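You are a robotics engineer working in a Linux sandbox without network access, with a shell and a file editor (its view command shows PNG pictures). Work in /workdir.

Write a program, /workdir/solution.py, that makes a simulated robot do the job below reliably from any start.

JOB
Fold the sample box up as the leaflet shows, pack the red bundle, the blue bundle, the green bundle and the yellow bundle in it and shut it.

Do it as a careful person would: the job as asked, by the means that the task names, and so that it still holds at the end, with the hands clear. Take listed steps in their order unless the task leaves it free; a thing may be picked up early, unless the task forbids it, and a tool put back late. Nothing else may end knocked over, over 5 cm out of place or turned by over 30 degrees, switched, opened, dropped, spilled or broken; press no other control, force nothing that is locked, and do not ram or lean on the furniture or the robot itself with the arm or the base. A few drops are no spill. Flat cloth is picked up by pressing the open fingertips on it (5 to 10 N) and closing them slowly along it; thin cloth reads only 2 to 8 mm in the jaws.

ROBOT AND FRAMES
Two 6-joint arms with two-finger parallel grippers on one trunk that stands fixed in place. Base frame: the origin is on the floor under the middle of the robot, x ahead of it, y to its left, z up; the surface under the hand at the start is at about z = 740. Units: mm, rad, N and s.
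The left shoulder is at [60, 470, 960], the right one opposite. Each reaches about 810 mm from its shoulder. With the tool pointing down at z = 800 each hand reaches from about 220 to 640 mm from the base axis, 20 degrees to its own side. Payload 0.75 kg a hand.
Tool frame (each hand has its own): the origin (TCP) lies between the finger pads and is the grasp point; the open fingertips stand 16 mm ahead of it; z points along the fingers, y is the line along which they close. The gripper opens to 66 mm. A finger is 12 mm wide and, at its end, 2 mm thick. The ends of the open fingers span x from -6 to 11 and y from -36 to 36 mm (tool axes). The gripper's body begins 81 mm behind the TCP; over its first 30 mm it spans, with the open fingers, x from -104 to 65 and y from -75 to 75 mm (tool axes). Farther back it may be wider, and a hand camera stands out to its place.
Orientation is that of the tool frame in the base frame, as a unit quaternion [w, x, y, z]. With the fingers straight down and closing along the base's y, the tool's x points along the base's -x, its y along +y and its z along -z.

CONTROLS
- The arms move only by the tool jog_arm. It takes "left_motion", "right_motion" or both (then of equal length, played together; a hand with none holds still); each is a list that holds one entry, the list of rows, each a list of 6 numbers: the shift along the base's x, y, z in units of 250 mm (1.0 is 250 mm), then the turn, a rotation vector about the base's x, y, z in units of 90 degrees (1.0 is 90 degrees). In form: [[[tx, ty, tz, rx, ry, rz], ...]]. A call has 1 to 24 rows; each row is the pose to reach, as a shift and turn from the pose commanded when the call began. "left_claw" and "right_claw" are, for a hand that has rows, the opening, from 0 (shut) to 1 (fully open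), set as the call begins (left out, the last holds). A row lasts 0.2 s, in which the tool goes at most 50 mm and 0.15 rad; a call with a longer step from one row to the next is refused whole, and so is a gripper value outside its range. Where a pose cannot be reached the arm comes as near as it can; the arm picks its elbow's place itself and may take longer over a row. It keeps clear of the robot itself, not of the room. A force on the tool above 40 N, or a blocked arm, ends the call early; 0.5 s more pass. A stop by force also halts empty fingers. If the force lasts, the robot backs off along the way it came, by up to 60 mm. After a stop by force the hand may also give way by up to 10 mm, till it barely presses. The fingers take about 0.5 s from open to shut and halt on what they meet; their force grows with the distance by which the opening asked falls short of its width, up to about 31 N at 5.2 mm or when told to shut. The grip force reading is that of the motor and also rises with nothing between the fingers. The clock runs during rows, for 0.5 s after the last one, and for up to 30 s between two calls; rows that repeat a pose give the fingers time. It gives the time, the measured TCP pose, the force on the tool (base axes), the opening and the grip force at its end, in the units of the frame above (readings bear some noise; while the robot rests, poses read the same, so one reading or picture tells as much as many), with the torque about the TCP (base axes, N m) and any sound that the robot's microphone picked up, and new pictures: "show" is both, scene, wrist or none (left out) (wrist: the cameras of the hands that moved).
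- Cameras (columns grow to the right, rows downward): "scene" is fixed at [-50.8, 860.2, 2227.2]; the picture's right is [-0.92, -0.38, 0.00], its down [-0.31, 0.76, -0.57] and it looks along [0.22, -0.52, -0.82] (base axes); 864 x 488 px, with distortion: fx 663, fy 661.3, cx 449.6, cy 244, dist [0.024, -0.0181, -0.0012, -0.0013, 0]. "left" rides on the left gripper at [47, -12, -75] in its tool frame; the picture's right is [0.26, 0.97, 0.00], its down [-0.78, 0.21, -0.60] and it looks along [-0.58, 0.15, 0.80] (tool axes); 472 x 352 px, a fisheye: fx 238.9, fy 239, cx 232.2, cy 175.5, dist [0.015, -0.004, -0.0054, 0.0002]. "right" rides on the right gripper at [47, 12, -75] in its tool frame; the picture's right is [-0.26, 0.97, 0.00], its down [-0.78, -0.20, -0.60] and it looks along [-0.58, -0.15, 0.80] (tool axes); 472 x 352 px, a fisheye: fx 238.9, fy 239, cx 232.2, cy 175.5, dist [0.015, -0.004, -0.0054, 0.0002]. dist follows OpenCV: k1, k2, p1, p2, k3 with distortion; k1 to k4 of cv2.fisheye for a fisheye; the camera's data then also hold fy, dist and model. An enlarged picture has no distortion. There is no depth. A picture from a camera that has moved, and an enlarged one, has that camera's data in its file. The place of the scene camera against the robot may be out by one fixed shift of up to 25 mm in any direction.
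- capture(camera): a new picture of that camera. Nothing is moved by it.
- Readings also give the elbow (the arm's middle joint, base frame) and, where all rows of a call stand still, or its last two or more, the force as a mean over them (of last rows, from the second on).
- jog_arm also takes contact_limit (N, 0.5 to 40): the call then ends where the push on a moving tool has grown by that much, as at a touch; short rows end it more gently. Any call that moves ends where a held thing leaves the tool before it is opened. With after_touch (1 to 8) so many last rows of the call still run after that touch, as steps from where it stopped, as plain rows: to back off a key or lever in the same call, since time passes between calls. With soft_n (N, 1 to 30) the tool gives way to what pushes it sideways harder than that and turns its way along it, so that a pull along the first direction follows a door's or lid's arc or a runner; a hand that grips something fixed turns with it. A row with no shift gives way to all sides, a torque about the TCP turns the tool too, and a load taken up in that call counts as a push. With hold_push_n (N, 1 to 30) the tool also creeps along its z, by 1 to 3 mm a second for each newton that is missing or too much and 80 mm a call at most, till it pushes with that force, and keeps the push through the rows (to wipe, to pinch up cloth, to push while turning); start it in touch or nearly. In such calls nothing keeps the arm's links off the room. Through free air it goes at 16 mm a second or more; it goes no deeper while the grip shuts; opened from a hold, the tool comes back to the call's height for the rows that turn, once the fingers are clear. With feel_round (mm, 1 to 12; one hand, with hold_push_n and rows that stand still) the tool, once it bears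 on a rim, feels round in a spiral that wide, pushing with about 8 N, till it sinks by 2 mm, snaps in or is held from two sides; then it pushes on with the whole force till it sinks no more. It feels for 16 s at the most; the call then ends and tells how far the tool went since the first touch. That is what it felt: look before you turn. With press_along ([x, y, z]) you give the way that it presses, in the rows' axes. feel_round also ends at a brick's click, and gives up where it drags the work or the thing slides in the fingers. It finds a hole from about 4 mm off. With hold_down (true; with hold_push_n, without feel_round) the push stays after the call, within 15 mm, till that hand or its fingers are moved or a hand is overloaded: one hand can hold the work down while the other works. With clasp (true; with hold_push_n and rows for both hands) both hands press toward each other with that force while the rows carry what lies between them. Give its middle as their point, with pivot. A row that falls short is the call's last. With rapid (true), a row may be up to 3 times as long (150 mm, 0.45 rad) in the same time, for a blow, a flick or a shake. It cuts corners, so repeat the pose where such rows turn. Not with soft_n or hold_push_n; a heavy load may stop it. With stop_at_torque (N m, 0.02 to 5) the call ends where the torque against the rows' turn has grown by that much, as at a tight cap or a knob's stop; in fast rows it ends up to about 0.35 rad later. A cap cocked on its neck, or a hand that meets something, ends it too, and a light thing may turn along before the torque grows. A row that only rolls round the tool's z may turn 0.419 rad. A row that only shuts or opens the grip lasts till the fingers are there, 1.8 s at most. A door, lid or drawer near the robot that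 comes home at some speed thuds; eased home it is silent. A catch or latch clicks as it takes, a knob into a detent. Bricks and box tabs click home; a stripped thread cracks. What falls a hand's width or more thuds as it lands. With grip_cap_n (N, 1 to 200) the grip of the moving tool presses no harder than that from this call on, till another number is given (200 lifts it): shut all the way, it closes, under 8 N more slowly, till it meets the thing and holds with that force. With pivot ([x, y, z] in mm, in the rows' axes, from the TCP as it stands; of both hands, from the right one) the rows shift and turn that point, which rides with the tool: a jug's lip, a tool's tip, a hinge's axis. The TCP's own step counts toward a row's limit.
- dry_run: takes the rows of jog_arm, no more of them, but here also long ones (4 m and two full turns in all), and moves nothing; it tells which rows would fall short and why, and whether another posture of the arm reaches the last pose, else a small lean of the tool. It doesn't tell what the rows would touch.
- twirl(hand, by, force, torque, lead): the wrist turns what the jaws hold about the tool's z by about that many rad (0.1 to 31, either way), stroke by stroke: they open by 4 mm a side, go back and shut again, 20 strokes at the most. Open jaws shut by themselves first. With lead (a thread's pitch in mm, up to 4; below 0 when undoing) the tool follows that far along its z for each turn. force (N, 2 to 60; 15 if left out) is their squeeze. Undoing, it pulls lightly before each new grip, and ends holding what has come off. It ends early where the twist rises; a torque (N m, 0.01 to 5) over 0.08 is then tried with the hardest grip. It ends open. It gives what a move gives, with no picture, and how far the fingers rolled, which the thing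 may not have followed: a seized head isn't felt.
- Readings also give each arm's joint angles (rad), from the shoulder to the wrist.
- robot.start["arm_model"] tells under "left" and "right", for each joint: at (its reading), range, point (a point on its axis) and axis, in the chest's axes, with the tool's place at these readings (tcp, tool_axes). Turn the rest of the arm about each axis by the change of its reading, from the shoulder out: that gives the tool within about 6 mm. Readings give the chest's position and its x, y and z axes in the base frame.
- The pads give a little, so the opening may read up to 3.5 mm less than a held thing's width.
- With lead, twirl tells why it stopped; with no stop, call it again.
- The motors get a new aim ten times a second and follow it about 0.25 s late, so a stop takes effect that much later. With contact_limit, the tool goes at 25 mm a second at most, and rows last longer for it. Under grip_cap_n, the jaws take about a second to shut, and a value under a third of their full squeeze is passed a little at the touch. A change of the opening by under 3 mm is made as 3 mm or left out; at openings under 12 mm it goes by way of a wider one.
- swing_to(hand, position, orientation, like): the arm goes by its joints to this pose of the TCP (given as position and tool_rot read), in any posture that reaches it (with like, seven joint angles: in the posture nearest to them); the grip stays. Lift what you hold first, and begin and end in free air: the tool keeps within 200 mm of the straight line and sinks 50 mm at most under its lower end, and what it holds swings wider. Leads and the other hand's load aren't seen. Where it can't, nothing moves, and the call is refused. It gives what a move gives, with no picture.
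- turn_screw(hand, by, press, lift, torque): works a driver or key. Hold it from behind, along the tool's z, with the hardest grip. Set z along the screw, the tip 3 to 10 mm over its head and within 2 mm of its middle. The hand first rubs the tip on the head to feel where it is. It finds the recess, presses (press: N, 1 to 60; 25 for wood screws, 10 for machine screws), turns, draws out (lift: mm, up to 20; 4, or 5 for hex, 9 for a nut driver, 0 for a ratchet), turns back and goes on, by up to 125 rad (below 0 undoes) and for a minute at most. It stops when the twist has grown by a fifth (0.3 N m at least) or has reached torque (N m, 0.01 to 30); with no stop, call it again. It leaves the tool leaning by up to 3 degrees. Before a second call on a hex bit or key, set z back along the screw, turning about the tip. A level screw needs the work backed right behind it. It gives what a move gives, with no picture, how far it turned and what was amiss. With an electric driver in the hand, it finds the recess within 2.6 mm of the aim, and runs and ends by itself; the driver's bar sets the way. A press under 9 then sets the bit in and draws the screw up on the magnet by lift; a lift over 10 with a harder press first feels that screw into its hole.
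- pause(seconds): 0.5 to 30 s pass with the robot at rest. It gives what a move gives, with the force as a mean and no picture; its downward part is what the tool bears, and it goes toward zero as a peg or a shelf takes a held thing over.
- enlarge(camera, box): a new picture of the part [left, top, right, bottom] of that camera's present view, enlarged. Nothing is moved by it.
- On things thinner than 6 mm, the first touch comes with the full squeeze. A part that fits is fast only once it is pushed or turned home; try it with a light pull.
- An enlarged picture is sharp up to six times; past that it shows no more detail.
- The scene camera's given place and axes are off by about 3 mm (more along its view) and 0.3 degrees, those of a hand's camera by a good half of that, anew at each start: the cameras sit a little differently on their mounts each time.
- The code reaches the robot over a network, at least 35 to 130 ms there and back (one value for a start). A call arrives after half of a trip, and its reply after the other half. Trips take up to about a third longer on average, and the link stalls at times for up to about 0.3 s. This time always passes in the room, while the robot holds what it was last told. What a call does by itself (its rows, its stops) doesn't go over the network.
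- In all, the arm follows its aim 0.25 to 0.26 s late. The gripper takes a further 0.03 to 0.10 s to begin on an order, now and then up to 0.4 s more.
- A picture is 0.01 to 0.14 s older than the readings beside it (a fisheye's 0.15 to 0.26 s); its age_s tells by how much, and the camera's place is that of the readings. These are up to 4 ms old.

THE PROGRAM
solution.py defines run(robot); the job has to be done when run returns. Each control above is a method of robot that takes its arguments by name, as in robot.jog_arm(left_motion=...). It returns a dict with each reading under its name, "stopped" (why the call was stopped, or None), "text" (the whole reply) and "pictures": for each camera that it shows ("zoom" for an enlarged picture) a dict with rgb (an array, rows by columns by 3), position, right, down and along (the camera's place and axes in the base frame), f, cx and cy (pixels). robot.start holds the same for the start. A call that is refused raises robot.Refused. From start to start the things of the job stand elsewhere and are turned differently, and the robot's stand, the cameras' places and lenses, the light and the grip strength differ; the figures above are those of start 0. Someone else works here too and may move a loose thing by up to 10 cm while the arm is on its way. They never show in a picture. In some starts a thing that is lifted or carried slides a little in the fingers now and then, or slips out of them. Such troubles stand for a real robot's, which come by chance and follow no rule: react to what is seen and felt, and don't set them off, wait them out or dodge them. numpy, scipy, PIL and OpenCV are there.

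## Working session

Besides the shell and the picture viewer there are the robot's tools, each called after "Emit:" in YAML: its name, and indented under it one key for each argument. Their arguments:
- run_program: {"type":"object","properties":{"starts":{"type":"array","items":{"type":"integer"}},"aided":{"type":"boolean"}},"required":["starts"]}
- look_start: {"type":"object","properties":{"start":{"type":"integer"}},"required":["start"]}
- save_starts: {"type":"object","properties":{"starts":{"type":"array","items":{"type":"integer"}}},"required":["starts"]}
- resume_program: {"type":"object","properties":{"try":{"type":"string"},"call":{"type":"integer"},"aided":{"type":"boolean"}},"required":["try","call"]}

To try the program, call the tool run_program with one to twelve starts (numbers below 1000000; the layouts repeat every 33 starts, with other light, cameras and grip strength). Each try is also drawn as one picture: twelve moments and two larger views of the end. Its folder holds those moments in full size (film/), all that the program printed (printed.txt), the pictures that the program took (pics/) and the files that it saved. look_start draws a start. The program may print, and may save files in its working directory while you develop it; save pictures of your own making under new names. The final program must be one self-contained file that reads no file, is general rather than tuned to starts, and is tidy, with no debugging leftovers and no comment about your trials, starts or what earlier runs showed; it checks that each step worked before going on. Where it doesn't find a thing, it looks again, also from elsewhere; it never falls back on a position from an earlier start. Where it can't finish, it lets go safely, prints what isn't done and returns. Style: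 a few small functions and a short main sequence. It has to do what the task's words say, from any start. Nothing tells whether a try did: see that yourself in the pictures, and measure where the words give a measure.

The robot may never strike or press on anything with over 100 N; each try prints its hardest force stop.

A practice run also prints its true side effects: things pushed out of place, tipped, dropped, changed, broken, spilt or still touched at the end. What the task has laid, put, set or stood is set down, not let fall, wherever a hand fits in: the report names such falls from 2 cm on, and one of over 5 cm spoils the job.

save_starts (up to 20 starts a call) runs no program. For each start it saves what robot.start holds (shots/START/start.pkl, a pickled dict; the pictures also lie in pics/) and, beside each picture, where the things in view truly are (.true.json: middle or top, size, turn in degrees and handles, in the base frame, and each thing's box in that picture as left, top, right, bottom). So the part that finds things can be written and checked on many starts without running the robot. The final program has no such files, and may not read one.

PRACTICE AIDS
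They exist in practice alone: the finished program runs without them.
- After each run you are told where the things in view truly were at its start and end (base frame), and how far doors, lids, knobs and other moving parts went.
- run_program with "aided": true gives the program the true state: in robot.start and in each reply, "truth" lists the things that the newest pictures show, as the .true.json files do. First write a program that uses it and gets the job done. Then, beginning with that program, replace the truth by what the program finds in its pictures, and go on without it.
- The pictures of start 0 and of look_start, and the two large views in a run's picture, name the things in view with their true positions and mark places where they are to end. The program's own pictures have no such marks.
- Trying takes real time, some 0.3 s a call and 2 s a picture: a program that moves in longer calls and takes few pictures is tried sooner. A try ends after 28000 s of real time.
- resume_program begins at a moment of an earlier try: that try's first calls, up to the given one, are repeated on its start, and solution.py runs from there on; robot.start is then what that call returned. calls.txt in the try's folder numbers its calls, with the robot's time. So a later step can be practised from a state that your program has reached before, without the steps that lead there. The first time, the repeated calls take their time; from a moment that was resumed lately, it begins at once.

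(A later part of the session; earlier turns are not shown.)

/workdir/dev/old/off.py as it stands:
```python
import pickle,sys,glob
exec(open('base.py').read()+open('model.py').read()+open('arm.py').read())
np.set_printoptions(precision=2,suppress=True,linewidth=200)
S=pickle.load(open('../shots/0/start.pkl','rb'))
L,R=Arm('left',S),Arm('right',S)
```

```bash
cd /workdir/dev && cat pack.py main.py dbg.py x1.py
```

```text
LOOKOUTS=[(290,340,230),(480,300,200),(300,490,200),(500,440,200),(380,200,200),(560,220,170)]
SLOTS_IN_BOX=[(41,-33),(-41,-33),(41,35),(-41,35)]
def bearing(arm,xy): return np.degrees(np.arctan2(*(xy-arm.shoulder)[::-1]))
def reaching(arm,xy,z,twist=0):
    """A pose that points down, leaning only as far as the reach demands, twisted from the line to the shoulder."""
    way=A(*(xy-arm.shoulder),0); lean=np.arcsin(np.clip((norm(way)-565+max(z-80,0)/4)/216,0,0.7))
    return A(*xy,TABLE+z),Rv(lean*np.cross(unit(way),UP))@Rz(bearing(arm,xy)+twist)@DOWN
def twist_for(arm,xy,axis):
    """The twist that sets the jaws across that axis and keeps the hand's bulk away from the leaflet."""
    twist=(axis-bearing(arm,xy)+90)%180-90; x,y,_=A(*xy,0)+Rz(bearing(arm,xy)+twist)@[120,0,0]
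    return np.clip(twist-np.copysign(180,twist),-165,165) if x>640 and abs(y)<330 else twist
def route(job,arm,xy,z,twist=0):
    """A way to that place that passes over the box."""
    arm.point=A(2.5,0,0); here=arm.pose(arm.goal)[0]; rim=job.box.rim(); path=[]
    for u in np.linspace(0,1,9):
        x,y,height,turn=A(*here[:2],here[2]-TABLE,arm.sign*np.degrees(arm.goal[5]))*(1-u)+A(*xy,z,twist)*u
        over=(rim[:,2]-TABLE+30-1.5*np.maximum(norm(rim[:,:2]-[x,y],axis=1)-90,0)).max()
        path.append(reaching(arm,A(x,y),max(height,over,50),turn))
    return path
def note(job,views):
    """Record where these views show free mat and bundles; of two sightings the nearer counts."""
    found={}
    for view in views:
        job.mat|=view.from_above(view.mat)>0.9
        for colour,seen in bundles_in(view).items():
            if seen[3]<min(650,found.get(colour,[np.inf])[-1]) and (job.mat|(shadow(job.box)>0))[norm(GRID-seen[:2],axis=2)<80].mean()>0.2: found[colour]=seen
    job.bundles.update(found)
    if len(views)!=2 or found: print('   seen',bt(job.reply,found))#dev
    return found
def survey(job,colours):
    """Look over both ends of the mat, from more places while one of these bundles is missing."""
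    views=[]
    for x,y,z in LOOKOUTS:
        views+=job.views({arm:route(job,arm,A(x,arm.sign*y),z) for arm in job.arms},jaws=dict.fromkeys(job.arms,66))
        if len(views)>4 and set(colours)<=set(note(job,views)): return
    raise Failed('a bundle was not found')
def hover(job,colour):
    """Bring the nearer hand over a bundle, until its own camera confirms the bundle's place."""
    for _ in range(6):
        *xy,axis,_=job.bundles[colour]; xy=A(*xy); arm,idle=sorted(job.arms,key=lambda arm:norm(xy-arm.shoulder))
        far=norm(xy-arm.shoulder)>600; back=70*far*unit(xy-arm.shoulder); twist=0 if far else twist_for(arm,xy,axis)
        views=job.views({arm:route(job,arm,xy-back,100,twist),idle:route(job,idle,A(300,idle.sign*400),200)},jaws=dict.fromkeys(job.arms,66))
        seen=note(job,views[:1]).get(colour)
        if seen is None: survey(job,[colour])
        elif norm(seen[:2]-xy)<15 and(far or abs(sind(seen[2]-axis))<0.25): return arm,seen[:2],seen[2]
    raise Failed(f'the {colour} bundle was not found')
def free_spot(job,arm,colour):
    """The nearest place on the mat, in easy reach, that is clear of the other bundles and of the box's work."""
    distance=norm(GRID-arm.shoulder,axis=2); free=~widened(~job.mat,40)&~job.reserved&(distance>220)&(distance<545)&(GRID[...,0]>270)
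    for other in job.bundles.keys()-{colour}: free&=norm(GRID-job.bundles[other][:2],axis=2)>110
    if not free.any(): raise Failed(f'there is no room for the {colour} bundle')
    return GRID[free][norm(GRID[free]-job.bundles[colour][:2],axis=1).argmin()]
def take(job,colour):
    """Grip a bundle across its band and lift it; one that lies too far out is first drawn nearer under the fingertips."""
    arm,xy,axis=hover(job,colour)
    if norm(xy-arm.shoulder)>600:
        goal=free_spot(job,arm,colour); push=A(*2.5*unit(goal-xy),-5); job.move({arm:[reaching(arm,xy,45)]},jaws={arm:20},step=20)
        job.move({arm:[reaching(arm,xy,24),(*reaching(arm,xy,24),-5*UP)]+[(*reaching(arm,p,24),push) for p in np.linspace(xy,goal,5)]},step=10)
        job.rise([arm]); job.bundles[colour][:2]=goal; arm,xy,axis=hover(job,colour)
    twist=twist_for(arm,xy,axis); job.move({arm:[reaching(arm,xy,z,twist) for z in(45,6)]},step=20)
    job.move({arm:[reaching(arm,xy,6,twist)]},jaws={arm:0},grip_cap_n=18,hold=6); print('   grip',arm.width)#dev
    if not 18<arm.width<52: raise Failed(f'the {colour} bundle was missed')
    job.rise([arm],50)
    return arm
def set_down(job,arm,colour,xy,axis,floor=0):
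    """Carry the held bundle to a place, allow for how it sits in the jaws, and set it down."""
    twist=twist_for(arm,xy,axis); view,=job.views({arm:route(job,arm,xy,50,twist)}); tip,R=arm.pose(arm.q)
    if arm.width<15: raise Failed(f'the {colour} bundle slipped out')
    seen=bundles_in(view,tip[2]-TABLE+17).get(colour); print('   held',seen if seen is None else (A(*seen[:2],tip[2])-tip)@R,arm.width)#dev
    shift=0 if seen is None else np.clip((seen[:2]-tip[:2])@R[:2,0],-25,25)*R[:2,0]; top=max(tip[2]-TABLE,50)
    job.move({arm:[reaching(arm,xy-shift,z,twist) for z in(top,floor+25,floor+6)]},step=12,hold=1)
    job.move({arm:[reaching(arm,xy-shift,floor+6,twist)]},jaws={arm:arm.width+11},hold=2); job.rise([arm],top)
    job.bundles[colour]=A(*xy,axis,0)
STATIONS={'far side':(375,50),'tray':(400,50),'lid':(395,150),'packing':(388,8)}
def station(job,name):
    x,y=STATIONS[name]; return A(x,job.box.side*y,np.pi*(job.box.side>0))
def achieve(job,what,done,action,at=None,tries=3,focus=60,**ranges):
    """Do an action, with the box at a station, and look at the result, until it is done."""
    for attempt in range(tries):
        if done(): return
        if at: move_box(job,at)
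        print(NCALL[0],what,attempt)#dev
        try: action(attempt)
        except Failed as why: print(f'{what}: {why}'); job.let_go()
        job.look(focus,**ranges)
    if not done(): raise Failed(what)
def move_box(job,name):
    goal=station(job,name)
    achieve(job,f'moving the box to the {name} station',lambda:norm(place_gap(goal,job.box.place)*[1,0.6,200])<12,lambda _:drag(job,goal),tries=5)
def clear_bundles(job):
    """Find the bundles and set aside those that lie where the blank has to go."""
    survey(job,BANDS); first=job.box.place
    places=[first+u*place_gap(station(job,'far side'),first) for u in(.35,.7,1)]+[station(job,'tray'),station(job,'packing')]
    job.reserved=widened(np.any([shadow(Box(place)) for place in places],0),68)
    for colour in sorted(BANDS,key=lambda colour:-abs(job.bundles[colour][1])):
        def clear(): return not job.reserved[norm(GRID-job.bundles[colour][:2],axis=2)<CELL].all()
        def park(_):
            arm=take(job,colour); set_down(job,arm,colour,free_spot(job,arm,colour),0); hover(job,colour)
        achieve(job,f'setting the {colour} bundle aside',clear,park)
    job.look()
def start_creases(job):
    """Raise the outer panels' edges off the mat, so that a fingertip gets behind them."""
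    for at,near,far in(('far side',('LS',-65,0),('LW',265,0)),('tray',('RS',-55,0),('RW',245,0)),('tray',('IW',0,90),('FL',0,90))):
        def left(): return {arm:task for arm,task in((job.front,near),(job.back,far)) if job.box.ang[task[0]]<9}
        achieve(job,'starting the creases',lambda:not left(),lambda _:crimp(job,left(),42-2*(near[2]>0)),at,**{near[0]:(0,36),far[0]:(0,36)})
def fold_sides(job):
    for side,arm,holder in(('L',job.front,job.back),('R',job.back,job.front)):
        name=side+'S'; spot=(-35*outward(name)[0],0)
        achieve(job,'folding the sides up',lambda:job.box.ang[name]>87,lambda again:fold(job,arm,name,0,hand(arm,35),holder,spot,156+5*again),'tray',focus=0,**{name:(5,115),side+'F':(-60,20),side+'B':(-60,20)})
def fold_ears(job):
    for ear in('LF','RF','LB','RB'):
        arm,holder=(job.front,job.back)[::1 if ear[1]=='F' else -1]
        achieve(job,'folding the ears in',lambda:job.box.ang[ear]>72,lambda _:fold_ear(job,arm,ear,holder),'tray',focus=0,**{ear:(-50,105)})
def close_front(job):
    achieve(job,'raising the front wall',lambda:job.box.ang['FW']>30,lambda _:lift_front(job),'tray',focus=-30,FW=(0,70),IW=(5,45))
    achieve(job,'rolling the front wall over',lambda:job.box.ang['FW']>80,lambda _:roll_front(job),'tray',focus=-30,FW=(20,92))
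    clicks=job.clicks; achieve(job,'locking the front wall',lambda:job.clicks>=clicks+2,lambda _:lock_front(job),'tray',focus=-30)
def fold_lid_edges(job):
    arm,holder=job.back,job.front
    for wing in('LW','RW'):
        spot=(-35*outward(wing)[0],225)
        achieve(job,'folding the wings in',lambda:job.box.ang[wing]>89,lambda again:fold(job,arm,wing,240,hand(arm,35),holder,spot,160+4*again),'lid',focus=230,**{wing:(5,120)})
    achieve(job,'folding the flap in',lambda:job.box.ang['FL']>55,lambda again:fold(job,arm,'FL',0,hand(arm,0,90),holder,(0,175),106+6*again),'lid',focus=230,FL=(5,100))
def raise_back(job):
    achieve(job,'raising the back wall',lambda:job.box.ang['BW']>22,lambda _:lift_lid(job),'packing',BW=(0,70),LD=(-10,25))
def packed(job):
    """The places in the box's frame of the bundles that the last look showed inside it."""
    seen={colour:job.box.local(A(*place[:2],TABLE))[:2] for colour,place in note(job,job.views_of_box).items()}
    return {colour:xy for colour,xy in seen.items() if np.abs(xy).max()<80}
def pack(job):
    job.reserved=widened(shadow(job.box)>0,75)
    for colour in BANDS:
        def pack_one(_):
            taken=packed(job).values(); arm=take(job,colour)
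            free=[job.box.world(A(*slot,0))[:2] for slot in SLOTS_IN_BOX if all(norm(xy-slot)>35 for xy in taken)]
            if not free: raise Failed('there is no room left in the box')
            slot=min(free,key=lambda xy:arm.sign*-xy[1]-0.2*xy[0]); set_down(job,arm,colour,slot,np.degrees(job.box.place[2]),3)
        achieve(job,f'packing the {colour} bundle',lambda:colour in packed(job),pack_one,tries=4,focus=0)
def shut(job):
    achieve(job,'shutting the lid',lambda:job.box.ang['BW']+job.box.ang['LD']>172,lambda _:shut_lid(job),tries=1,focus=0)
STEPS=[Job.begin,clear_bundles,start_creases,fold_sides,fold_ears,close_front,fold_lid_edges,raise_back,pack,shut]
import builtins, pickle, base64, time, zlib, sys
np.set_printoptions(precision=1, suppress=True, linewidth=200)
def print(*a,**k):
    with open('out.txt','a') as f: builtins.print(*a,file=f)
SHORT={'right side':'RS','left side':'LS','right front ear':'RF','left front ear':'LF','right back ear':'RB','left back ear':'LB','front wall':'FW','wall top':'WT','inner wall':'IW','back wall':'BW','lid':'LD','right lid wing':'RW','left lid wing':'LW','lid flap':'FL'}
JOB=[None]; DEC=[0]
def truth(r):
    T={}; flip=hasattr(JOB[0],'box') and JOB[0].box.side<0
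    for t in r.get('truth',[]):
        if t['name']=='sample box': T['box']=(t['centre'],t['yaw'],t['tilt'])
        n=SHORT.get(t['name'][11:])
        if n: T[{'L':'R','R':'L'}[n[0]]+n[1] if flip and n[0] in 'LR' and n!='LD' else n]=t['now']
    return T
def tt(r,names=HINGES):
    T=truth(r); return ' '.join(f'{k}={T[k]:.{DEC[0]}f}' for k in names if k in T)+(' %.0f,%.0f,%.0f y%.0f t%.0f'%(*T['box'][0],T['box'][1]%360,T['box'][2]) if 'box' in T else '')
def bt(r,found):
    B=[t for t in r.get('truth',[]) if t['name']=='bundle']; s=''
    for c,f in found.items():
        s+=' %s %.0f,%.0f,%.0f'%(c[0],f[0],f[1],f[2]%180)
        if B:
            t=min(B,key=lambda t:norm(t['centre'][:2]-f[:2])); s+='(%.0f,%.0f,%.0f)'%(*(f[:2]-t['centre'][:2]),(f[2]-t['yaw']+90)%180-90)
    return s
NCALL=[0]; LOG=[]; VERB=[0]; LOOKS=[]; TRUST=[1]
def state(g):
    d={k:v for k,v in vars(g).items() if k not in('robot','reply','views_of_box','arms','front','back','box')}
    return zlib.compress(pickle.dumps(dict(d=d,arms=[vars(a) for a in g.arms],box=vars(g.box) if hasattr(g,'box') else None,n=NCALL[0])))
def restore(robot):
    S=pickle.loads(zlib.decompress(base64.b64decode(CK))); g=Job.__new__(Job); vars(g).update(S['d']); g.robot=robot; g.arms=[]
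    for v in S['arms']: a=Arm.__new__(Arm); vars(a).update(v); g.arms.append(a)
    g.box=Box.__new__(Box); vars(g.box).update(S['box']); g.front,g.back=g.arms[::g.box.side]; g.read(robot.start); NCALL[0]=S['n']; JOB[0]=g
    return g
PARTS=[((-25,25),(-75,75),(-115,-90)),((40,62),(-35,35),(-108,-88)),((-117,-45),(-21,21),(-152,-112)),((-30,30),(-40,40),(-215,-115)),((-12,15),(-45,45),(-90,-45))]
PTS=np.array([[x,y,z] for b in PARTS for x in np.linspace(*b[0],4) for y in np.linspace(*b[1],7) for z in np.linspace(*b[2],4)])
def clearance(g):
    F=[]
    for a in g.arms:
        p,R=a.pose(a.q); F.append((p-R@a.point,R))
    best=1e9
    for (p,R),(q,Q) in(F,F[::-1]):
        X=(PTS@R.T+p-q)@Q
        for b in PARTS:
            b=np.array(b); best=min(best,norm(X-np.clip(X,b[:,0],b[:,1]),axis=1).min())
    return best
_call=Rig.call
def _c(self,name,**k):
    if NCALL[0] and hasattr(self,'box') and name=='pause': LOG[-1][3]=state(self)
    r=_call(self,name,**k); NCALL[0]+=1; s=''
    if hasattr(self,'box') and name=='jog_arm':
        for a in self.arms:
            if a.name+'_motion' in k:
                p=a.pose(a.q)[0]; B=self.box.B
                s+='%s %.1f,%.1f,%.1f e %.1f,%.1f,%.1f F %.0f,%.0f,%.0f w%.0f  '%(a.name[0],*self.box.local(p),*((p-a.pose(a.goal)[0])@B),*(A(*r[a.name+'_contact_force'])@B),a.width)
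        if clearance(self)<5: print('   CLOSE',NCALL[0],round(clearance(self)))
    LOG.append([name,{a:b for a,b in r.items() if a not in('pictures','text')},NCALL[0],None,s,truth(r)])
    snd=[l for l in r.get('text','').split('\n') if l.startswith('heard')]
    if snd: print('   SOUND',NCALL[0],snd)
    return r
Rig.call=_c
_move=Rig.move
def _m(self,*a,**k):
    if NCALL[0] and LOG and hasattr(self,'box'): LOG[-1][3]=state(self)
    return _move(self,*a,**k)
Rig.move=_m
def looked(job,keep,before,ranges):
    box=job.box; T={**LOG[-2][5],**truth(job.reply)}; s='   look %d %.0f,%.0f,%.1f'%(NCALL[0],*box.place[:2],np.degrees(box.place[2])%360)
    LOOKS.append(dict(n=NCALL[0],views=[(n,{**p,'rgb':cv2.imencode('.png',p['rgb'])[1]},e,ax,c) for n,p,e,ax,c in keep],before=before,ranges=ranges,side=box.side,truth=T,after=(box.place,dict(box.ang))))
    if 'box' in T: s+=' d(%.1f,%.1f,%.1f)'%(*(box.place[:2]-T['box'][0][:2]),(np.degrees(box.place[2])-T['box'][1]+180)%360-180)+(' TILT %d'%T['box'][2] if T['box'][2]>1 else '')
    for n in HINGES:
        if n in ranges or abs(T.get(n,box.ang[n])-box.ang[n])>6: s+=' %s=%.0f'%(n,box.ang[n])+('/%.0f'%T[n] if n in T else '')
        if TRUST[0]==0 and n in T: box.ang[n]=T[n]
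    print(s)
VIEWS=[]
_views=Rig.views
def _v(self,paths,**o):
    V=_views(self,paths,**o)
    if sys._getframe(1).f_code.co_name not in('look','calibrate'): VIEWS.append(dict(n=NCALL[0],views=[(v.arm.name,{**v.pic,'rgb':cv2.imencode('.png',v.pic['rgb'])[1]},v.eye,v.axes,v.arm.cast) for v in V],truth=self.reply.get('truth',[])))
    return V
Rig.views=_v
FIRST=[0]; LAST=[99]
def run(robot):
    t0=time.time()
    if FIRST[0]: job=restore(robot); LOG.append([0,0,NCALL[0],None,'',{}])
    else: job=JOB[0]=Job(robot)
    try:
        if 'EXP' in globals(): return EXP(job)
        if FIRST[0]: job.look()
        for i,step in list(enumerate(STEPS))[FIRST[0]:LAST[0]]:
            print('==',i,step.__name__,'call',NCALL[0],'t',round(job.reply['t'])); step(job)
        print('DONE',tt(job.reply))
    except Failed as e: print('FAILED',e,tt(job.reply))
    finally:
        if hasattr(job,'box'): LOG[-1][3]=state(job)
        pickle.dump(LOG,open('log.pkl','wb')); pickle.dump(LOOKS,open('looks.pkl','wb')); pickle.dump(VIEWS,open('views.pkl','wb')); print('wall',round(time.time()-t0),'calls',NCALL[0],'t',round(job.reply['t']))
FIRST[0]=5; DEC[0]=1
def EXP(job):
    arm=job.front; R=hand(arm,0,90); job.finger(arm,R)
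    def go(z,down,hold=1,**o):
        job.go({arm:[((-25,-87.5,z),R,-down*UP)]},step=4,hold=hold,**o); print(z,down,LOG[-1][4],job.reply['left_grasp_force'],tt(job.reply,['FW','WT','IW']))
    for cap in(9,14):
        go(24,0,jaws={arm:25},grip_cap_n=200); go(24,0,6,jaws={arm:0},grip_cap_n=cap)
        go(24,8); go(20,14); go(14,20); go(8,22); go(8,0); go(8,0,3,jaws={arm:25})
        if job.clicks: break
    job.rise([arm],110); lock_front(job); print(tt(job.reply,['FW','WT','IW']))
```

```bash
cd /workdir/dev && ls ../runs | tail -14 && cat off.py v7.py v8.py lg.py fake.py && for r in 059 060 061; do ls -d ../runs/$r*; done
```

```text
052_start22
053_start22
054_start22
055_start22
056_start22
057_start22
058_start0
058_start22
059_start0
059_start22
060_start0
060_start23
060_start28
061_start0
import pickle,sys,glob,time
exec(''.join(open(f).read() for f in('base.py','model.py','arm.py','see.py','job.py')))
np.set_printoptions(precision=1,suppress=True,linewidth=200)
from PIL import Image
class Still:
    def __init__(s,name,eye,axes,cast): s.name,s.q,s.e,s.a,s.cast=name,np.zeros(6),eye,axes,cast
    def camera(s,p,q): return s.e.copy(),s.a.copy()
def views_of(d): return [View({**p,'rgb':cv2.imdecode(p['rgb'],-1)},Still(n,e,ax,c)) for n,p,e,ax,c in d['views']]
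def load(run,what='looks'): return pickle.load(open(glob.glob('/workdir/runs/%s*'%run)[0]+'/%s.pkl'%what,'rb'))
def drawn(v,box,S=1.35):
    im=cv2.resize(v.pic['rgb'],None,fx=S,fy=S,interpolation=cv2.INTER_CUBIC)
    if box is not None:
        _,_,uv,_,_,b=v.profiles(box)
        for (u,w),bb in zip(uv,b): cv2.circle(im,(int((u+.5)*S),int((w+.5)*S)),1,(0,0,255) if bb else (255,0,0),-1)
    return im
def sheet(ims,n=2):
    ims=ims+[ims[0]*0]*(-len(ims)%n); Image.fromarray(np.vstack([np.hstack(ims[i:i+n]) for i in range(0,len(ims),n)])).save('/tmp/a.png')
exec(open('off.py').read())
ims=[]
for d in load(sys.argv[1]):
    if d['n'] in map(int,sys.argv[2:]):
        box=Box(d['after'][0],d['side']); box.ang=d['after'][1]; ims+=[drawn(v,box) for v in views_of(d)]
sheet(ims)
exec(open('off.py').read())
DEBUG=1; ims=[]
for d in load('059_start0','views')[:3]:
    v=views_of(d)[1]; print(bundles_in(v))
    hue,warmth,light,cork=v.from_above(np.dstack([v.hue,v.warmth,v.log.max(-1),v.card]),FINE_GRID,22).transpose(2,0,1)
    sl=np.s_[180:255,80:155]; rgb=v.from_above(v.pic['rgb'],FINE_GRID,22)[sl]; m=BANDS['green'](hue,warmth)[sl]
    ims+=[cv2.resize(x,None,fx=2.8,fy=2.8,interpolation=0) for x in(rgb,np.dstack([cork[sl]*255,m*255,m*0]).astype(np.uint8))]
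sheet(ims,6)
import sys,glob,pickle
d=glob.glob('/workdir/runs/%s*'%sys.argv[1])[0]; names=sys.argv[4].split(',') if len(sys.argv)>4 else []
for name,r,n,_,s,T in pickle.load(open(d+'/log.pkl','rb')):
    if int(sys.argv[2])<=n<=int(sys.argv[3]): print(n,s or name,'|',' '.join('%s=%.0f'%(k,T[k]) for k in names if k in T),'%.0f,%.0f,%.0f y%.0f t%.0f'%(*T['box'][0],T['box'][1]%360,T['box'][2]) if 'box' in T else '')
# kinematic dry check of the whole sequence: no pictures, perfect robot
import sys,pickle,os
os.chdir('/tmp'); open('out.txt','w').close()
src=open('/workdir/solution.py').read(); exec(src)
S=pickle.load(open('/workdir/shots/%s/start.pkl'%(sys.argv[1] if len(sys.argv)>1 else 22),'rb'))
class Fake:
    start=S
    class Refused(Exception): pass
job=JOB[0]=Job(Fake); side=int(sys.argv[2]) if len(sys.argv)>2 else 1
WORST=[]
def play(self,commands,jaws,**o):
    for a in commands:
        a.q=a.goal; a.sent=commands[a][-1]
        if a in jaws: a.width=45 if jaws[a]==0 and o.get('grip_cap_n')==18 else min(jaws[a],66)
    NCALL[0]+=1; c=clearance(self)
    if c<8: print('CLOSE',round(c),sys._getframe(4).f_code.co_name,sys._getframe(2).f_lineno)
Rig.play=play; Rig.pause=lambda s,t:None
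def views(self,paths,**o): self.move(paths,**o); return []
Rig.views=views
job.box=Box((466,52*side,3.18 if side>0 else -0.04),side); job.front,job.back=job.arms[::side]; job.front.end,job.back.end=1,-1
for a in job.arms: a.q=a.goal=a.solve(A(350,a.sign*200,1000),DOWN,a.q)[0]
track=lambda *a:None; looked=lambda *a:None
_crimp=crimp
def crimp(job,tasks,roll):
    _crimp(job,tasks,roll)
    for t in tasks.values(): job.box.ang[t[0]]=15
_lock=lock_front
def lock_front(job): _lock(job); job.clicks+=2
job.look()
for step in STEPS[2:8]: step(job); print(step.__name__,'ok')
job.bundles={}
for a in job.arms:
    for x,y,z in LOOKOUTS: job.move({a:route(job,a,A(x,a.sign*y),z)})
    for xy,ax in(((690,148),0),((265,312),30),((549,257),10),((435,564),100),((600,420),90)):
        xy=A(xy[0],xy[1]*a.sign); tw=twist_for(a,xy,ax) if xy[0]<650 else 0
        job.move({a:route(job,a,xy,100 if xy[0]<650 else 50,tw)+[reaching(a,xy,6 if xy[0]<650 else 24,tw)]}); job.rise([a],50)
        for slot in SLOTS_IN_BOX:
            p=job.box.world(A(*slot,0))[:2]; tw=twist_for(a,p,0); job.move({a:route(job,a,p,50,tw)+[reaching(a,p,9,tw)]}); job.rise([a],80)
    job.move({a:route(job,a,A(300,a.sign*400),200)})
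job.look(0); shut(job)
../runs/059_start0
../runs/059_start22
../runs/060_start0
../runs/060_start23
../runs/060_start28
../runs/061_start0
```

```bash
cd /workdir/dev && for d in $(ls -d ../runs/* | tail -4); do echo $d; cut -c1-220 $d/out.txt; done
```

```text
../runs/060_start0
== 0 begin call 0 t 0
cal 14 115 3.8 [396.6 -11.4] 181.3 [ -6   0   5  -4 -12 -31   0  -3   0  -3   1   3] [   0    5   -9  -12   -3 -122    0    3   -1   -1    1   -1]
== 1 clear_bundles call 9 t 31
   seen  r 326,314,112(2,2,0) b 406,289,100(2,3,1) g 436,-565,29(1,-1,-4) y 316,-464,94(4,1,-1)
13 setting the blue bundle aside 0
   seen  b 406,288,99(2,2,0)
   grip 44.0
   held [-1.   0.8 -0. ] 44.0
   seen  b 468,317,0(0,2,0)
   look 25 397,-11,181.3 d(3.6,0.7,0.3)
   look 28 397,-11,181.2 d(3.7,0.7,0.2)
== 2 start_creases call 28 t 86
28 moving the box to the far side station 0
   look 36 378,45,181.1 d(3.1,1.6,0.1)
36 starting the creases 0
   look 52 378,43,181.7 d(3.8,1.5,-0.3) LS=18/18 LW=13/12
52 moving the box to the tray station 0
   look 60 403,51,181.0 d(4.4,1.6,-0.0)
60 starting the creases 0
   look 76 406,52,181.8 d(2.9,1.3,-0.2) RS=20/19 RW=16/17
76 starting the creases 0
   look 92 407,51,181.8 d(3.5,1.2,-0.2) IW=3/5 FL=19/20
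92 starting the creases 1
   look 108 406,50,181.4 d(3.3,1.2,-0.6) IW=21/21 FL=19/20
== 3 fold_sides call 108 t 238
108 folding the sides up 0
   fold LS 18 161 440 12 LS=160 402,50,741 y182 t0
   look 131 406,51,181.5 d(2.9,1.0,-0.5) LS=93/94 LF=-40/-41 LB=-40/-41
131 folding the sides up 0
   fold RS 21 154 352 12 RS=154 405,50,741 y181 t0
   look 154 408,51,181.2 d(3.2,1.3,0.2) RS=89/90 RF=-25/-26 RB=-25/-26
== 4 fold_ears call 154 t 312
154 folding the ears in 0
   look 172 409,54,181.7 d(3.5,2.0,-0.3) LF=86/84
172 folding the ears in 0
   look 190 409,55,181.6 d(3.2,1.9,-0.4) RF=84/86
190 folding the ears in 0
   look 208 409,52,180.9 d(3.1,1.8,-0.1) LB=84/86
208 folding the ears in 0
   look 226 411,50,180.8 d(3.6,2.3,-0.2) RB=88/89
== 5 close_front call 226 t 488
226 raising the front wall 0
   look 239 411,52,180.8 d(3.8,4.5,-0.2) FW=49/46 IW=21/22 RB=89/82
239 rolling the front wall over 0
   pinch 23.8 FW=88 WT=86 IW=73 406,51,741 y182 t0
   pinch 24.2 FW=89 WT=89 IW=73 406,51,741 y182 t0
   pinch 8.4 FW=90 WT=70 IW=110 406,51,741 y182 t0
   look 262 410,54,181.7 d(3.6,2.8,-0.3) FW=91/90 WT=85/70 IW=95/108
262 locking the front wall 0
   look 271 410,54,181.7 d(3.7,3.2,-0.3) WT=90/70 IW=90/108
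271 locking the front wall 1
   look 280 410,54,181.7 d(3.7,3.1,-0.3) WT=90/70 IW=90/107
280 locking the front wall 2
   look 289 410,54,181.7 d(3.6,3.3,-0.3) WT=90/70 IW=90/106
FAILED locking the front wall FW=90 WT=70 IW=106 BW=-0 LD=0 RF=90 RB=82 LS=90 LF=90 LB=86 406,51,742 y182 t0
wall 508 calls 289 t 618
../runs/060_start23
== 0 begin call 0 t 0
cal 14 87 2.3 [406.   53.8] 157.7 [ 30  -1   0 -72 -57  27  -3   0  -1   0   0   0] [-27  -4  10  47  14  -7   3   0   1   2   0  -5]
== 1 clear_bundles call 9 t 30
   seen  b 568,289,94(8,-1,-0) g 338,-422,167(-4,-3,-0) y 469,-481,176(-3,-2,-2) r 672,178,137(-18,30,22)
   look 16 405,54,157.8 d(3.4,-0.9,-1.2)
== 2 start_creases call 16 t 54
16 moving the box to the far side station 0
   look 24 395,54,170.7 d(3.9,-0.6,-1.3)
24 moving the box to the far side station 1
   look 32 391,54,175.1 d(3.2,-0.4,-0.9)
32 moving the box to the far side station 2
   look 40 390,53,176.2 d(3.3,-0.8,-0.8)
40 moving the box to the far side station 3
   look 48 388,52,176.9 d(3.6,-1.0,-1.1)
48 moving the box to the far side station 4
   look 56 387,52,177.3 d(2.9,-1.0,-0.7)
FAILED moving the box to the far side station FW=0 WT=-0 IW=-0 BW=-0 LD=0 FL=0 RS=0 RF=0 LB=0 LW=0 384,53,742 y178 t0
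wall 91 calls 56 t 118
../runs/060_start28
== 0 begin call 0 t 0
cal 14 101 3.0 [412.  -69.3] 30.5 [ 27   3  -4 -87 -18 -15  -1  -2  -2  -2   1  -1] [ 12   5  -7 -40   7  12   1   2  -2   1   0  -3]
== 1 clear_bundles call 9 t 30
   seen  b 426,494,50(-1,-3,-2) g 387,-342,92(-5,3,-17) r 632,296,131(-1,5,3) y 616,-361,10(-4,-0,-1)
   look 16 412,-69,30.4 d(3.1,1.7,-0.6)
== 2 start_creases call 16 t 54
16 moving the box to the far side station 0
   look 24 397,-55,14.4 d(2.5,2.3,-0.6)
24 moving the box to the far side station 1
   look 32 387,-54,5.7 d(2.0,2.1,-0.3)
32 moving the box to the far side station 2
   look 40 382,-51,2.0 d(2.7,1.8,-0.0)
40 starting the creases 0
   look 56 379,-50,0.9 d(3.4,2.3,-0.1) LS=17/16 LW=13/12
56 moving the box to the tray station 0
   look 64 405,-53,0.6 d(3.0,1.4,-0.4)
64 starting the creases 0
   look 80 410,-51,1.6 d(2.8,2.3,-0.4) RS=18/16 RW=20/19
80 starting the creases 0
   look 96 410,-50,1.6 d(3.0,1.6,-0.4) IW=15/17 FL=19/19
== 3 fold_sides call 96 t 196
96 folding the sides up 0
   fold LS 16 153 440 13 LS=159 407,-54,741 y2 t0
   look 120 410,-52,1.6 d(2.7,0.8,-0.4) LS=92/93 LF=-37/-38 LB=-36/-38
120 folding the sides up 0
   fold RS 17 154 359 13 RS=154 409,-53,741 y2 t0
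   look 144 412,-52,1.9 d(2.7,1.1,-0.1) RS=120/90 RF=2/-28 RB=1/-28
== 4 fold_ears call 144 t 270
144 moving the box to the tray station 0
   look 152 402,-50,0.9 d(2.3,2.1,-0.1)
152 folding the ears in 0
   look 170 403,-52,0.6 d(2.9,0.8,-0.4) LF=86/85
170 folding the ears in 0
   look 188 405,-54,0.6 d(2.8,0.8,-0.4) RF=83/86
188 folding the ears in 0
   look 206 405,-52,0.9 d(2.2,0.8,-0.1) LB=79/85
206 folding the ears in 0
   look 224 405,-52,0.8 d(3.2,0.5,-0.2) RB=85/88
== 5 close_front call 224 t 454
224 raising the front wall 0
   look 237 405,-52,0.6 d(3.4,0.7,-0.4) FW=47/46 IW=19/18 RB=88/75
237 rolling the front wall over 0
   pinch 24.8 FW=88 WT=88 IW=68 402,-54,741 y0 t0
   pinch 25.1 FW=89 WT=93 IW=68 402,-54,741 y0 t0
   pinch 8.6 FW=90 WT=71 IW=109 402,-54,741 y0 t0
   look 260 405,-53,359.9 d(2.7,0.7,-0.1) FW=88/90 WT=85/70 IW=95/108
260 locking the front wall 0
   look 269 405,-54,359.8 d(2.5,-0.0,-0.2) WT=90/70 IW=90/108
269 locking the front wall 1
   look 278 405,-54,359.8 d(2.6,0.1,-0.2) WT=90/70 IW=90/107
278 locking the front wall 2
   look 287 405,-54,359.8 d(2.6,0.4,-0.2) WT=90/70 IW=90/107
FAILED locking the front wall FW=90 WT=70 IW=107 BW=0 LD=-0 RS=90 RB=71 RW=19 LF=90 LB=84 402,-54,741 y0 t0
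wall 489 calls 287 t 582
../runs/061_start0
24 0 l -23.4,-89.3,19.8 e 1.6,-1.8,-4.2 F -6,6,-6 w25   0.1 FW=89.8 WT=69.7 IW=108.5 406,51,741 y182 t0
24 0 l -24.0,-88.7,21.3 e 1.0,-1.2,-2.7 F -5,5,-1 w9   10.2 FW=90.0 WT=70.4 IW=109.6 406,51,741 y182 t0
24 8 l -23.4,-89.2,20.8 e 1.6,-1.7,-3.2 F 0,1,1 w9   10.1 FW=90.0 WT=70.5 IW=109.6 406,51,741 y182 t0
   SOUND 262 ['heard: click, click']
20 14 l -22.3,-89.2,10.4 e 2.7,-1.7,-9.6 F -3,4,15 w9   11.7 FW=89.6 WT=81.0 IW=99.5 406,52,741 y182 t0
14 20 l -20.4,-88.4,2.0 e 4.6,-0.9,-12.0 F -4,4,17 w9   10.8 FW=89.6 WT=81.1 IW=99.3 406,52,741 y182 t0
8 22 l -21.2,-88.9,1.9 e 3.8,-1.4,-6.1 F 2,-1,27 w9   11.1 FW=89.6 WT=81.1 IW=99.3 406,52,741 y182 t0
8 0 l -20.9,-88.7,1.9 e 4.1,-1.2,-6.1 F 2,-1,3 w9   11.1 FW=89.6 WT=81.1 IW=99.3 406,52,741 y182 t0
8 0 l -21.1,-89.8,2.0 e 3.9,-2.3,-6.0 F 2,-1,3 w25   0.0 FW=89.5 WT=80.7 IW=98.4 406,52,741 y182 t0
   CLOSE 269 3
   CLOSE 270 3
   CLOSE 271 3
   CLOSE 272 3
   CLOSE 273 3
FW=89.7 WT=89.0 IW=90.2 406,52,741 y182 t0
wall 29 calls 273 t 589
```

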